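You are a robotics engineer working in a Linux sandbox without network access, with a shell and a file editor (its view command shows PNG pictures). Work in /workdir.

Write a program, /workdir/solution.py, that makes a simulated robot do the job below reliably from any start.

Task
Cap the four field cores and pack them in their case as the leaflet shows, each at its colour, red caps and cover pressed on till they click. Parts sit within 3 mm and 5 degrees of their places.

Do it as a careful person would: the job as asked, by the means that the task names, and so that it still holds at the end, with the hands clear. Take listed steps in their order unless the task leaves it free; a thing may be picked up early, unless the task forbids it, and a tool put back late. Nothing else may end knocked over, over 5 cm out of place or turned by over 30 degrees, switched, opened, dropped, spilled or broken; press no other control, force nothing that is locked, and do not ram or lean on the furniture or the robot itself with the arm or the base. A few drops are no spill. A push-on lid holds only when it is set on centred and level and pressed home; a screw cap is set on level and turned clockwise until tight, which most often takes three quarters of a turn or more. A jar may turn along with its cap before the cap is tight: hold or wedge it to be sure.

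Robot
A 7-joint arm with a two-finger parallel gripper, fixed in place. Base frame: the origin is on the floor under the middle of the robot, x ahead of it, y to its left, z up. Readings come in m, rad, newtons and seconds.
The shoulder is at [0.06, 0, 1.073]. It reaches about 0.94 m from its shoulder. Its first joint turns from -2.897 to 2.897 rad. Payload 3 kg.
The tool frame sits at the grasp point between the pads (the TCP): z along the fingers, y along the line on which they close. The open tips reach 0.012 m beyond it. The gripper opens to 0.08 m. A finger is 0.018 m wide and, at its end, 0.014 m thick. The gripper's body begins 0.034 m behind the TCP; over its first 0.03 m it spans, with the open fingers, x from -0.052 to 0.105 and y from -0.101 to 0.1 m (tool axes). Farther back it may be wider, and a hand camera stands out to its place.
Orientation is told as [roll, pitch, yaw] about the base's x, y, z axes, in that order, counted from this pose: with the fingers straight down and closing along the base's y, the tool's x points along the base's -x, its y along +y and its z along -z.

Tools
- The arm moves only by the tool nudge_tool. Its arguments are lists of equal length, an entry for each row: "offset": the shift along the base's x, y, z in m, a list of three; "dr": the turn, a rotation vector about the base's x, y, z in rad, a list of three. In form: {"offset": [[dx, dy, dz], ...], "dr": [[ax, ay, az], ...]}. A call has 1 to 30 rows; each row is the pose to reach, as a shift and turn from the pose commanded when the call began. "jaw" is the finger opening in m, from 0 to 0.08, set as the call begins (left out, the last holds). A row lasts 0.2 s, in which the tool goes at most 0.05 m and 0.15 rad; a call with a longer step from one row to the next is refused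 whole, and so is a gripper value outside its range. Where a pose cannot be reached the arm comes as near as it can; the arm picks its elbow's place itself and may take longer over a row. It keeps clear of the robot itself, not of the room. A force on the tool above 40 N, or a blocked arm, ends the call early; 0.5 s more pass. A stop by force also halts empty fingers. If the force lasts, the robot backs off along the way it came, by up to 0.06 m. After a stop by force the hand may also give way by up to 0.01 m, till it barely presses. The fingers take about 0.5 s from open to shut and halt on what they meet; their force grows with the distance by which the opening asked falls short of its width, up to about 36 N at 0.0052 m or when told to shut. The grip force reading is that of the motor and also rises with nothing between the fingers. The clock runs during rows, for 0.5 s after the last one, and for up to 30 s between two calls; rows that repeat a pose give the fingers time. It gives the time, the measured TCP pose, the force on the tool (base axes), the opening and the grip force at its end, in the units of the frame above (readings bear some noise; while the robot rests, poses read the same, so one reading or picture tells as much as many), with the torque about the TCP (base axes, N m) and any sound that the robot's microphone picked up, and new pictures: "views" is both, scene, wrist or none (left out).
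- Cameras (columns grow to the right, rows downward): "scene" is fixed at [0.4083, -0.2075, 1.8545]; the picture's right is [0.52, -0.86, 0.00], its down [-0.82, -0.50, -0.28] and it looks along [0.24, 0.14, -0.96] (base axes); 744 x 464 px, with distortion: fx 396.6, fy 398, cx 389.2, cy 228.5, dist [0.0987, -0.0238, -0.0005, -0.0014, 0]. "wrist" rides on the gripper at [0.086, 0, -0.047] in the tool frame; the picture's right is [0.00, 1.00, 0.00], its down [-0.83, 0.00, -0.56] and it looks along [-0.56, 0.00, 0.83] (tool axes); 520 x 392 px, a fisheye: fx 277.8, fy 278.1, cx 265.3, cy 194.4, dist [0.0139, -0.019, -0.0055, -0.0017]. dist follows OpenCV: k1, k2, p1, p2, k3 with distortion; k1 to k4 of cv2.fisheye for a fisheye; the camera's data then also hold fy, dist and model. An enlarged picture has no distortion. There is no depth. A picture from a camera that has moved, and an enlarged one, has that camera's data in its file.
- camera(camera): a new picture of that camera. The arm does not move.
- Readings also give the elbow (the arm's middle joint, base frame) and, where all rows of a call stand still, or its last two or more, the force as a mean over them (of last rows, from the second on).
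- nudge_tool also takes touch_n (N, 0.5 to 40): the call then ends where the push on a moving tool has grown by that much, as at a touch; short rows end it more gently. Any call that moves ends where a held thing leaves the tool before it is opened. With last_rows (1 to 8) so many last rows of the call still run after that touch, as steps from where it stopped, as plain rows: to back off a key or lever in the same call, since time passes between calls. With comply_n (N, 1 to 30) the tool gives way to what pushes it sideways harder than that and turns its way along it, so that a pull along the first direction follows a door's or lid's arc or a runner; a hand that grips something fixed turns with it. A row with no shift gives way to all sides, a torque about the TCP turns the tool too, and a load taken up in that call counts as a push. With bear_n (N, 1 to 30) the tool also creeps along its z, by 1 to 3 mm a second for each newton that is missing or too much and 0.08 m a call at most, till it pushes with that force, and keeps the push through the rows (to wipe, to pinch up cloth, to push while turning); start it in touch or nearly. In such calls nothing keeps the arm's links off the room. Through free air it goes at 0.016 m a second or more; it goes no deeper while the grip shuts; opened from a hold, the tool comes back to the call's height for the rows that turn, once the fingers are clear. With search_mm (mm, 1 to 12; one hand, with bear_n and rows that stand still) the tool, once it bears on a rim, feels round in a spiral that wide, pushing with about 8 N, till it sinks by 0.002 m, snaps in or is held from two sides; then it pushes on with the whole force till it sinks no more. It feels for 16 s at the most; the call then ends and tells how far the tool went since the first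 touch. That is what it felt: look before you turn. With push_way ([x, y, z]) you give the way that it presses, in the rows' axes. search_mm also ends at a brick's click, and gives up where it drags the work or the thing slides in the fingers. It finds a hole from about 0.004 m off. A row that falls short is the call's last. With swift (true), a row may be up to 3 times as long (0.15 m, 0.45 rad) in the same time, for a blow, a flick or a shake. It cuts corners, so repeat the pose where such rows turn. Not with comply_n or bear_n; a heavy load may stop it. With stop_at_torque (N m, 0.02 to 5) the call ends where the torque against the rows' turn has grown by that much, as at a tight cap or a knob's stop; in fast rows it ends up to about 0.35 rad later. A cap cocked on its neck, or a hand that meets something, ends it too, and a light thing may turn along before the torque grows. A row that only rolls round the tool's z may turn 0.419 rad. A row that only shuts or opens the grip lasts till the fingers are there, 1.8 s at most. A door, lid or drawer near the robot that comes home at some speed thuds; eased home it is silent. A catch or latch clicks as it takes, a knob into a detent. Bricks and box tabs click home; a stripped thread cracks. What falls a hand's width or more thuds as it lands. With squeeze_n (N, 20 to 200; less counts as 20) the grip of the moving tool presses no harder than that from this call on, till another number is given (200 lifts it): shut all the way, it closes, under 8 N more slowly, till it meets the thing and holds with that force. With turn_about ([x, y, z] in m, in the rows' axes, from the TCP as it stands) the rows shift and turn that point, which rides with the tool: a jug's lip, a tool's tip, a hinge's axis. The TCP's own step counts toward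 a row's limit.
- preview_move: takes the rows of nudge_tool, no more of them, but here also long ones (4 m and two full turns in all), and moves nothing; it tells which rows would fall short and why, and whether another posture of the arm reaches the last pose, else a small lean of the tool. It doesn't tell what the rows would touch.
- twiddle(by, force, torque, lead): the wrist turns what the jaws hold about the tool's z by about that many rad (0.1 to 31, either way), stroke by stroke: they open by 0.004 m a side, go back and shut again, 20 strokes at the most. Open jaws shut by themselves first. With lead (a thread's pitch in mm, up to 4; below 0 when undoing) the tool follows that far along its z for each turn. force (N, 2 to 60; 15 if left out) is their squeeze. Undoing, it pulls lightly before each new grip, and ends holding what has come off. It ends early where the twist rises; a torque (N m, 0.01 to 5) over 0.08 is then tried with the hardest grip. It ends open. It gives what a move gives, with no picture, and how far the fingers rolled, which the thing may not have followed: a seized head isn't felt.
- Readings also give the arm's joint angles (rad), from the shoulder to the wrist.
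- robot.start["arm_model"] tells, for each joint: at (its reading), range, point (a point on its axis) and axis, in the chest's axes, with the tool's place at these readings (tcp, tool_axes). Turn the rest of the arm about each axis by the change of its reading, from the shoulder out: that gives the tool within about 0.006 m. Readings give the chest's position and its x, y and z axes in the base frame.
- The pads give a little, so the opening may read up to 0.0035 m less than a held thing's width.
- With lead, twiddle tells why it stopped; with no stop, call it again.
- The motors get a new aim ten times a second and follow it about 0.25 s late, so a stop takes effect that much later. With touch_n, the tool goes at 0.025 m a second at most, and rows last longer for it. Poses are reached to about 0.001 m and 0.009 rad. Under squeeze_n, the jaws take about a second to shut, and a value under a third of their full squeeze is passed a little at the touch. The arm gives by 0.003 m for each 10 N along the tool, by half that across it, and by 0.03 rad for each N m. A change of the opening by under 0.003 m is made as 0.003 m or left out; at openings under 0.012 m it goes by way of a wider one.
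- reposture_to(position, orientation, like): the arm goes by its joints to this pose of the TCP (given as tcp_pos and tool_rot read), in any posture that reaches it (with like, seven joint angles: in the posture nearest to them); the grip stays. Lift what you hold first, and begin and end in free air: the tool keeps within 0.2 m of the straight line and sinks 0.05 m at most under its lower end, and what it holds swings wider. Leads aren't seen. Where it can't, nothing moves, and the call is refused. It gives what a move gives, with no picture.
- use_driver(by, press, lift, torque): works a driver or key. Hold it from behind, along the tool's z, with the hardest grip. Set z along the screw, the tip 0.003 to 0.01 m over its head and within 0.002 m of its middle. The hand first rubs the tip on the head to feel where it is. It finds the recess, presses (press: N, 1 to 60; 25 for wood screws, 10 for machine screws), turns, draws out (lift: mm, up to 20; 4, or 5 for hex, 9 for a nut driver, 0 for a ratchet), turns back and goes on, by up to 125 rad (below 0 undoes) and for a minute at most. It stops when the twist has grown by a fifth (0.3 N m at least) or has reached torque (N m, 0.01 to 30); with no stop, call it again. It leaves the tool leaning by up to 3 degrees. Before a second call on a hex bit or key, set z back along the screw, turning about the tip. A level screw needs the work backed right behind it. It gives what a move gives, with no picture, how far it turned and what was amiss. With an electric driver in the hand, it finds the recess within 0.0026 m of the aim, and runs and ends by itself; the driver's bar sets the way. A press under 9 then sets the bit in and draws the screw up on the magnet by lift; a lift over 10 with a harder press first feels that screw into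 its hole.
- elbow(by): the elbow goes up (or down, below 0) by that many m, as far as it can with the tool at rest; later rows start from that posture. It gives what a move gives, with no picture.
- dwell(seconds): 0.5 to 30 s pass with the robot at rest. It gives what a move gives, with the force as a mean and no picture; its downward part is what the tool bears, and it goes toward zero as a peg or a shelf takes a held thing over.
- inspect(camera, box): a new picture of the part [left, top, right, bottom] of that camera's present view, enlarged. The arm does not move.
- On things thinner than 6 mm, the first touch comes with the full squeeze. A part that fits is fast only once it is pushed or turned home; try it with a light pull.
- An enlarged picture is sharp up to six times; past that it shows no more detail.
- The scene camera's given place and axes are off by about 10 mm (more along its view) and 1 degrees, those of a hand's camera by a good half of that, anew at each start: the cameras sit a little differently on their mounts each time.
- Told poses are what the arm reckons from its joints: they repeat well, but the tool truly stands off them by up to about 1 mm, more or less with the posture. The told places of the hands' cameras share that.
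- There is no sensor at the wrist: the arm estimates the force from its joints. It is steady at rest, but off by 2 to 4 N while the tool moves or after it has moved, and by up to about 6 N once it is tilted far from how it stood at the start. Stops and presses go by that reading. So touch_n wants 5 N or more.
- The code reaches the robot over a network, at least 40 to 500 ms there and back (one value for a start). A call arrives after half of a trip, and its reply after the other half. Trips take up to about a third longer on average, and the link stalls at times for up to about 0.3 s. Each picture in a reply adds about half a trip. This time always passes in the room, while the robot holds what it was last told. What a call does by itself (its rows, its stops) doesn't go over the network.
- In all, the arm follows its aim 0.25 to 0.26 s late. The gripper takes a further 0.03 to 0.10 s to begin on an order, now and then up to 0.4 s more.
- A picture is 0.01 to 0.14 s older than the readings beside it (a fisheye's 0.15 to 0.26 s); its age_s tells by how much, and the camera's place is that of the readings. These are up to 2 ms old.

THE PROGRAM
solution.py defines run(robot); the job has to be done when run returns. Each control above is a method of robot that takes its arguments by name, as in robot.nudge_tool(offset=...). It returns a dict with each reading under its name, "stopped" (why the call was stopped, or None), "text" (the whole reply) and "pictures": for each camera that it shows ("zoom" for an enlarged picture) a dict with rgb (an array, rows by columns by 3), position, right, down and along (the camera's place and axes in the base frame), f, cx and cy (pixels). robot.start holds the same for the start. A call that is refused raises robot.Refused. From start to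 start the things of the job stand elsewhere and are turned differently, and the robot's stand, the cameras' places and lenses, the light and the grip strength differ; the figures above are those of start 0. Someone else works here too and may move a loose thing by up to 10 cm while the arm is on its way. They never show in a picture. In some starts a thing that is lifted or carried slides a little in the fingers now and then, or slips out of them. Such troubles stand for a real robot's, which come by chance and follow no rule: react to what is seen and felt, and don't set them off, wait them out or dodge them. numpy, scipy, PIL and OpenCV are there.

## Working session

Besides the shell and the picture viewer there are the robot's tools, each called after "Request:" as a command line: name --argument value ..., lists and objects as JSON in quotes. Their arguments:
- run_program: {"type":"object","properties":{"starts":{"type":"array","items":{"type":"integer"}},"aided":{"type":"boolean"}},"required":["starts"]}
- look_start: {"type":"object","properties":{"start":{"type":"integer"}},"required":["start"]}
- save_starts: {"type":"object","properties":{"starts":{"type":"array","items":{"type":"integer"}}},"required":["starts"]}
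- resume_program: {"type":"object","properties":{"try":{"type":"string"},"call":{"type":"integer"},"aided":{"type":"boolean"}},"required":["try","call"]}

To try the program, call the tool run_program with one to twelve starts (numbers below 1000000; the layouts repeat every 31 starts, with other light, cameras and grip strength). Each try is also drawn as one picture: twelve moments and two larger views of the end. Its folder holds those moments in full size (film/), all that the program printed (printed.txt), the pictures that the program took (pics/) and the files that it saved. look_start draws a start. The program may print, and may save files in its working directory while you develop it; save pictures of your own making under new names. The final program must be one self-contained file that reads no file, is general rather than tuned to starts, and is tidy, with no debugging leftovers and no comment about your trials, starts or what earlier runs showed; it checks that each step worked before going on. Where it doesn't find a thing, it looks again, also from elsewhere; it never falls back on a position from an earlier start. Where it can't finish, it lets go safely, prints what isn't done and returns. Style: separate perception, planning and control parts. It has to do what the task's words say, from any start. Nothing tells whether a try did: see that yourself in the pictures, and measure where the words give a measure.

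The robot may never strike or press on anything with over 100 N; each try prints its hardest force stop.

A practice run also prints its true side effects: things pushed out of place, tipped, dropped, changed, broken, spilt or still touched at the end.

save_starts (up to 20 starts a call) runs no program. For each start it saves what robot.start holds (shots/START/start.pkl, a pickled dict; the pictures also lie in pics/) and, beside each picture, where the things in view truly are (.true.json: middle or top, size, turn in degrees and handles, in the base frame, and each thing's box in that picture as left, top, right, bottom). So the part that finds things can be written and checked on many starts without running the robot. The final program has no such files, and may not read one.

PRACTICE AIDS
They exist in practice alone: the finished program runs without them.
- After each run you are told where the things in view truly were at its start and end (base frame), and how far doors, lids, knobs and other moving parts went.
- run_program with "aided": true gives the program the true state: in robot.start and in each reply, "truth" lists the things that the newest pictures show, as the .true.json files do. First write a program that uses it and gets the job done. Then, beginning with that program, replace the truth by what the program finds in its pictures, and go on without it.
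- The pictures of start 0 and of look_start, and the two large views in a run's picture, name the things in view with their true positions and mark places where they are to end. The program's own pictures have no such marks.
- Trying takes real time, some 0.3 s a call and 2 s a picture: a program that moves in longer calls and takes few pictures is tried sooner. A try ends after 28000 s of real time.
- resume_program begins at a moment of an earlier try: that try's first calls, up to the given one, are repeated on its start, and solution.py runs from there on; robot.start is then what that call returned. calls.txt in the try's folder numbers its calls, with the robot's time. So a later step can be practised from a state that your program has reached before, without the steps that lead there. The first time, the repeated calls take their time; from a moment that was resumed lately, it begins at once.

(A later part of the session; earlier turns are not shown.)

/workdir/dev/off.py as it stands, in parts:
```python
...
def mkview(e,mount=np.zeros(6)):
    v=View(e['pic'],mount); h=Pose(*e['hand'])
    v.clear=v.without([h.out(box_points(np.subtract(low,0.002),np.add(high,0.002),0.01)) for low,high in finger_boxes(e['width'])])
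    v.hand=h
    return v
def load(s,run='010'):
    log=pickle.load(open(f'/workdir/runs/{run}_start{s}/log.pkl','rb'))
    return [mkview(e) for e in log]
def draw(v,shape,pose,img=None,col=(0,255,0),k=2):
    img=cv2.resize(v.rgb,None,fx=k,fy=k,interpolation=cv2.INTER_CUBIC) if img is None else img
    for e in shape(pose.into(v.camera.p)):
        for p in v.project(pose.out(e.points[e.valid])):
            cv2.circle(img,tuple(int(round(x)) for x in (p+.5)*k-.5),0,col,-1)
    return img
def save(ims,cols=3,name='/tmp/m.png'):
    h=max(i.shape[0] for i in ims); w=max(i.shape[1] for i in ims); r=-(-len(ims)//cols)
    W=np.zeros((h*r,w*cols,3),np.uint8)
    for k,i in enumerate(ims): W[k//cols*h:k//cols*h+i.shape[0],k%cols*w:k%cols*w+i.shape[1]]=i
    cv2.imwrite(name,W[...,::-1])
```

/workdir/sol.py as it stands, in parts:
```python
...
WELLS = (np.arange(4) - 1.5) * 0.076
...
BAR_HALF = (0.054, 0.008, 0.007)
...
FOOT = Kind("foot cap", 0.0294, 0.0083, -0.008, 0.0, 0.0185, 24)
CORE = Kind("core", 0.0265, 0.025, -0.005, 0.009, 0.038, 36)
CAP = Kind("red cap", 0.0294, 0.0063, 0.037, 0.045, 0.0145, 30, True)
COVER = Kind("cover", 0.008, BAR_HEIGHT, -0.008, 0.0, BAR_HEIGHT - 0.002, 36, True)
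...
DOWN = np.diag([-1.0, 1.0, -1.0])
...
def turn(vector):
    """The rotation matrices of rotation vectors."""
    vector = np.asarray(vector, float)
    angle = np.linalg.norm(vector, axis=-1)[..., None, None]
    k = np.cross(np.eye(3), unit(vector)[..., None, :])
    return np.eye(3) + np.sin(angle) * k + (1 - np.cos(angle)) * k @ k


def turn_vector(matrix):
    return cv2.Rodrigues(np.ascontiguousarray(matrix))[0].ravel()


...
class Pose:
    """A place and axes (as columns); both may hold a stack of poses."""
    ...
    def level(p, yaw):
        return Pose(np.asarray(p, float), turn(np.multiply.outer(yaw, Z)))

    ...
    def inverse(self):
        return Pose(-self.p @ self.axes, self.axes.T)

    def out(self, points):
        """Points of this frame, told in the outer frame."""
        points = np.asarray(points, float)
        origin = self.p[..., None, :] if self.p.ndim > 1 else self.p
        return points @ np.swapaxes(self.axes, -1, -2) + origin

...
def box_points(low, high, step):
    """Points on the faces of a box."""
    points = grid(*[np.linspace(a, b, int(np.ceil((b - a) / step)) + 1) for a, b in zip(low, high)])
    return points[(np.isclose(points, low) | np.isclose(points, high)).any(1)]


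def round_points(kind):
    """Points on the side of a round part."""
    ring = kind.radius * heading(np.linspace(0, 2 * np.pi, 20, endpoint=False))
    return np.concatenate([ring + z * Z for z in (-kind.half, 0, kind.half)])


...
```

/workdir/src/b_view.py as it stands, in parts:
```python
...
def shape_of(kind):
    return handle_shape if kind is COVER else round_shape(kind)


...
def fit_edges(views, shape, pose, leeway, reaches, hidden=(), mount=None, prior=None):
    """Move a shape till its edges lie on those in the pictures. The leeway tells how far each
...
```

View /tmp/m.png

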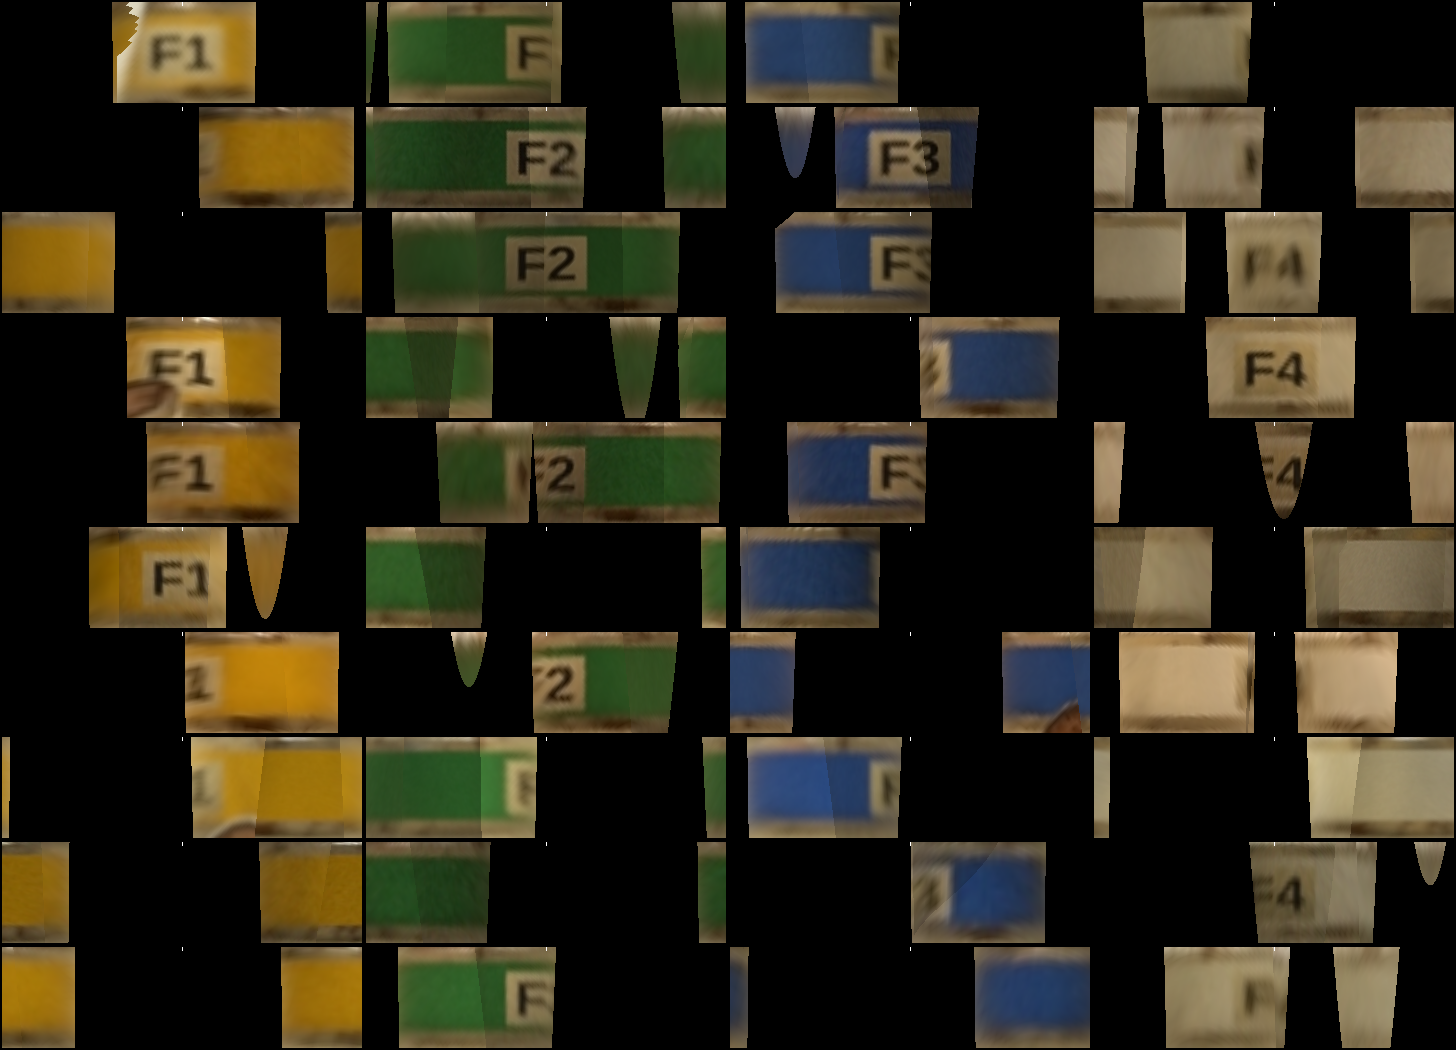

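```bash
cd /workdir/dev && cat > t7.py <<'EOF'
from off import *
log=pickle.load(open('/workdir/runs/006_start19/log.pkl','rb'))
mount=np.array([.2,-4.7,-1.2,4.9,6.8,3.0])/1000
case=Pose.level([.5552,.030,.7634],-np.pi/2)
last=None; ims=[]
for i,r in enumerate(log):
    if isinstance(r,tuple): r=[x for x in r if isinstance(x,dict)][-1]
    if 'tcp_pos' in r: last=r
    pics=r.get('pictures') or {}
    if 'zoom' in pics: print(i,np.round(last['tcp_pos'],4),np.round(last['tool_rot'],2),last['width'],pics['zoom']['f'])
EOF
python3 t7.py
```

```text
6 [0.4503 0.03   0.7647] [-0.    0.    1.57] 0.0 345.4
15 [0.5095 0.2698 0.8997] [-0.    0.    1.58] 0.0581 345.4
19 [0.5553 0.1435 0.795 ] [ 0.   -0.    1.57] 0.0581 345.4
24 [0.555  0.1435 0.8594] [0.   0.   1.57] 0.07 345.4
31 [0.4058 0.2839 0.8997] [-0.    0.    1.57] 0.0531 345.4
35 [0.5551 0.1441 0.8191] [-0.    0.    1.57] 0.0531 345.4
40 [0.5554 0.1433 0.89  ] [-0.    0.    1.57] 0.0703 345.4
47 [ 0.5467 -0.1894  0.8994] [ 0.   -0.    1.57] 0.0584 345.4
51 [0.5552 0.1446 0.8351] [ 0.   -0.    1.57] 0.0584 345.4
64 [0.5539 0.1433 0.8821] [ 0.   -0.01  1.57] 0.0703 345.4
72 [0.6892 0.0488 0.8997] [ 0.   -0.    1.58] 0.0158 345.4
78 [0.5555 0.0306 0.8652] [0.   0.   1.56] 0.0158 345.4
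95 [0.5541 0.0292 0.9402] [0.   0.   1.57] 0.0502 345.4
```

```bash
cd /workdir/dev && cat > t7.py <<'EOF'
from off import *
log=pickle.load(open('/workdir/runs/006_start19/log.pkl','rb'))
mount=np.array([.2,-4.7,-1.2,4.9,6.8,3.0])/1000
case=Pose.level([.5552,.030,.7634],-np.pi/2)
last=None; ims=[]
K={15:(FOOT,.7605),19:(FOOT,.7605),31:(CORE,.778),35:(CORE,.778),47:(CAP,.755),51:(CAP,.755),72:(COVER,.826),78:(COVER,.826),24:(FOOT,None),40:(CORE,None),64:(CAP,None),95:(COVER,None)}
for i,r in enumerate(log):
    if isinstance(r,tuple): r=[x for x in r if isinstance(x,dict)][-1]
    if 'tcp_pos' in r: last=r
    if i not in K: continue
    kind,z=K[i]
    ro,pi,ya=last['tool_rot']; hand=Pose(np.array(last['tcp_pos']),turn(ya*Z)@turn(pi*Y)@turn(ro*X)@DOWN)
    v=mkview(dict(pic=r['pictures']['zoom'],hand=(hand.p,hand.axes),width=last['width']),mount)
    if z: pose=Pose.level(hand.p+(.74+kind.half-z)*Z,-np.pi/2)
    else: pose=case@Pose(np.array([0 if kind is COVER else WELLS[0],0,kind.seat+kind.half]))
    f=fit_edges([v],shape_of(kind),pose,(.005,.005,.005,.05,.05,.02),(.004,.003,.002,.001,.001))
    d=pose.inverse()@f.pose
    img=draw(v,shape_of(kind),f.pose,k=1); 
    hid=[f.pose.out(round_points(kind) if kind is not COVER else box_points(-np.array(BAR_HALF)-.015*Z,BAR_HALF,.02))]
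    c=fit_edges([v],case_shape,case,(.002,.002,.002,.002,.002,.005),(.003,.002,.001,.001),hid); e=case.inverse()@c.pose
    print(i,kind.name,(d.p*1000).round(1),np.degrees(turn_vector(d.axes)).round(1),round(f.support,2),f.count,'| case',(e.p*1000).round(1),np.degrees(turn_vector(e.axes)).round(2),round(c.support,2),c.count)
    draw(v,case_shape,c.pose,img,(255,255,0),k=1)
    img[(v.clear==0)&(cv2.dilate(v.clear,None)>0)]=(0,200,255)
    ims.append(img)
save(ims,4)
EOF
python3 t7.py
```

```text
15 foot cap [-0.   0.1 -0.1] [-0.1 -0.5  0. ] 0.91 66 | case [0. 0. 0.] [0. 0. 0.] 0.0 0
19 foot cap [-1.8 -0.4 -0.2] [ 0.3 -1.8  0. ] 0.88 64 | case [ 0.2 -0.1  0.2] [-0.02  0.03 -0.  ] 1.0 89
24 foot cap [-1.   0.6 -0.5] [-0.4 -2.1 -0. ] 0.7 88 | case [ 0.3 -0.   0.3] [0.01 0.02 0.03] 1.0 101
31 core [ 0.   0.7 -0.7] [ 0.7  0.4 -0. ] 0.88 110 | case [0. 0. 0.] [0. 0. 0.] 0.0 0
35 core [ 0.4  0.1 -0.8] [ 0.5  0.4 -0. ] 0.86 109 | case [ 0.4 -0.2 -0.1] [-0.01  0.04  0.02] 1.0 104
40 core [0.3 0.7 0.2] [ 0.  -0.4 -0. ] 0.76 164 | case [0.2 0.  0.2] [0.01 0.01 0.01] 1.0 83
47 red cap [-0.1  0.1 -0.1] [ 0.  0. -0.] 1.0 62 | case [ 0.2 -0.   0.2] [ 0.01 -0.    0.02] 0.83 66
51 red cap [-0.8 -0.3 -0.5] [0.  1.5 0. ] 0.85 62 | case [ 0.2 -0.3  0.3] [-0.01  0.04  0.03] 0.91 112
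64 red cap [-1.4  1.5 -0.7] [-0.  -0.2  0. ] 0.95 86 | case [0.1 0.  0.4] [-0.    0.01 -0.02] 1.0 89
72 cover [ 1.1  0.4 -1. ] [-0.2  1.   0. ] 0.98 53 | case [ 0.2  0.2 -0.3] [-0.01  0.01  0.01] 0.44 133
78 cover [ 1.2 -0.1 -1. ] [-0.   0.5 -0.2] 1.0 53 | case [ 0.5 -0.1  0.5] [-0.01  0.03  0.02] 0.63 130
95 cover [ 1.1 -0.3  0.4] [-2.7  1.  -0.2] 0.93 150 | case [0.7 0.  0.7] [-0.02  0.   -0.13] 0.48 198
```

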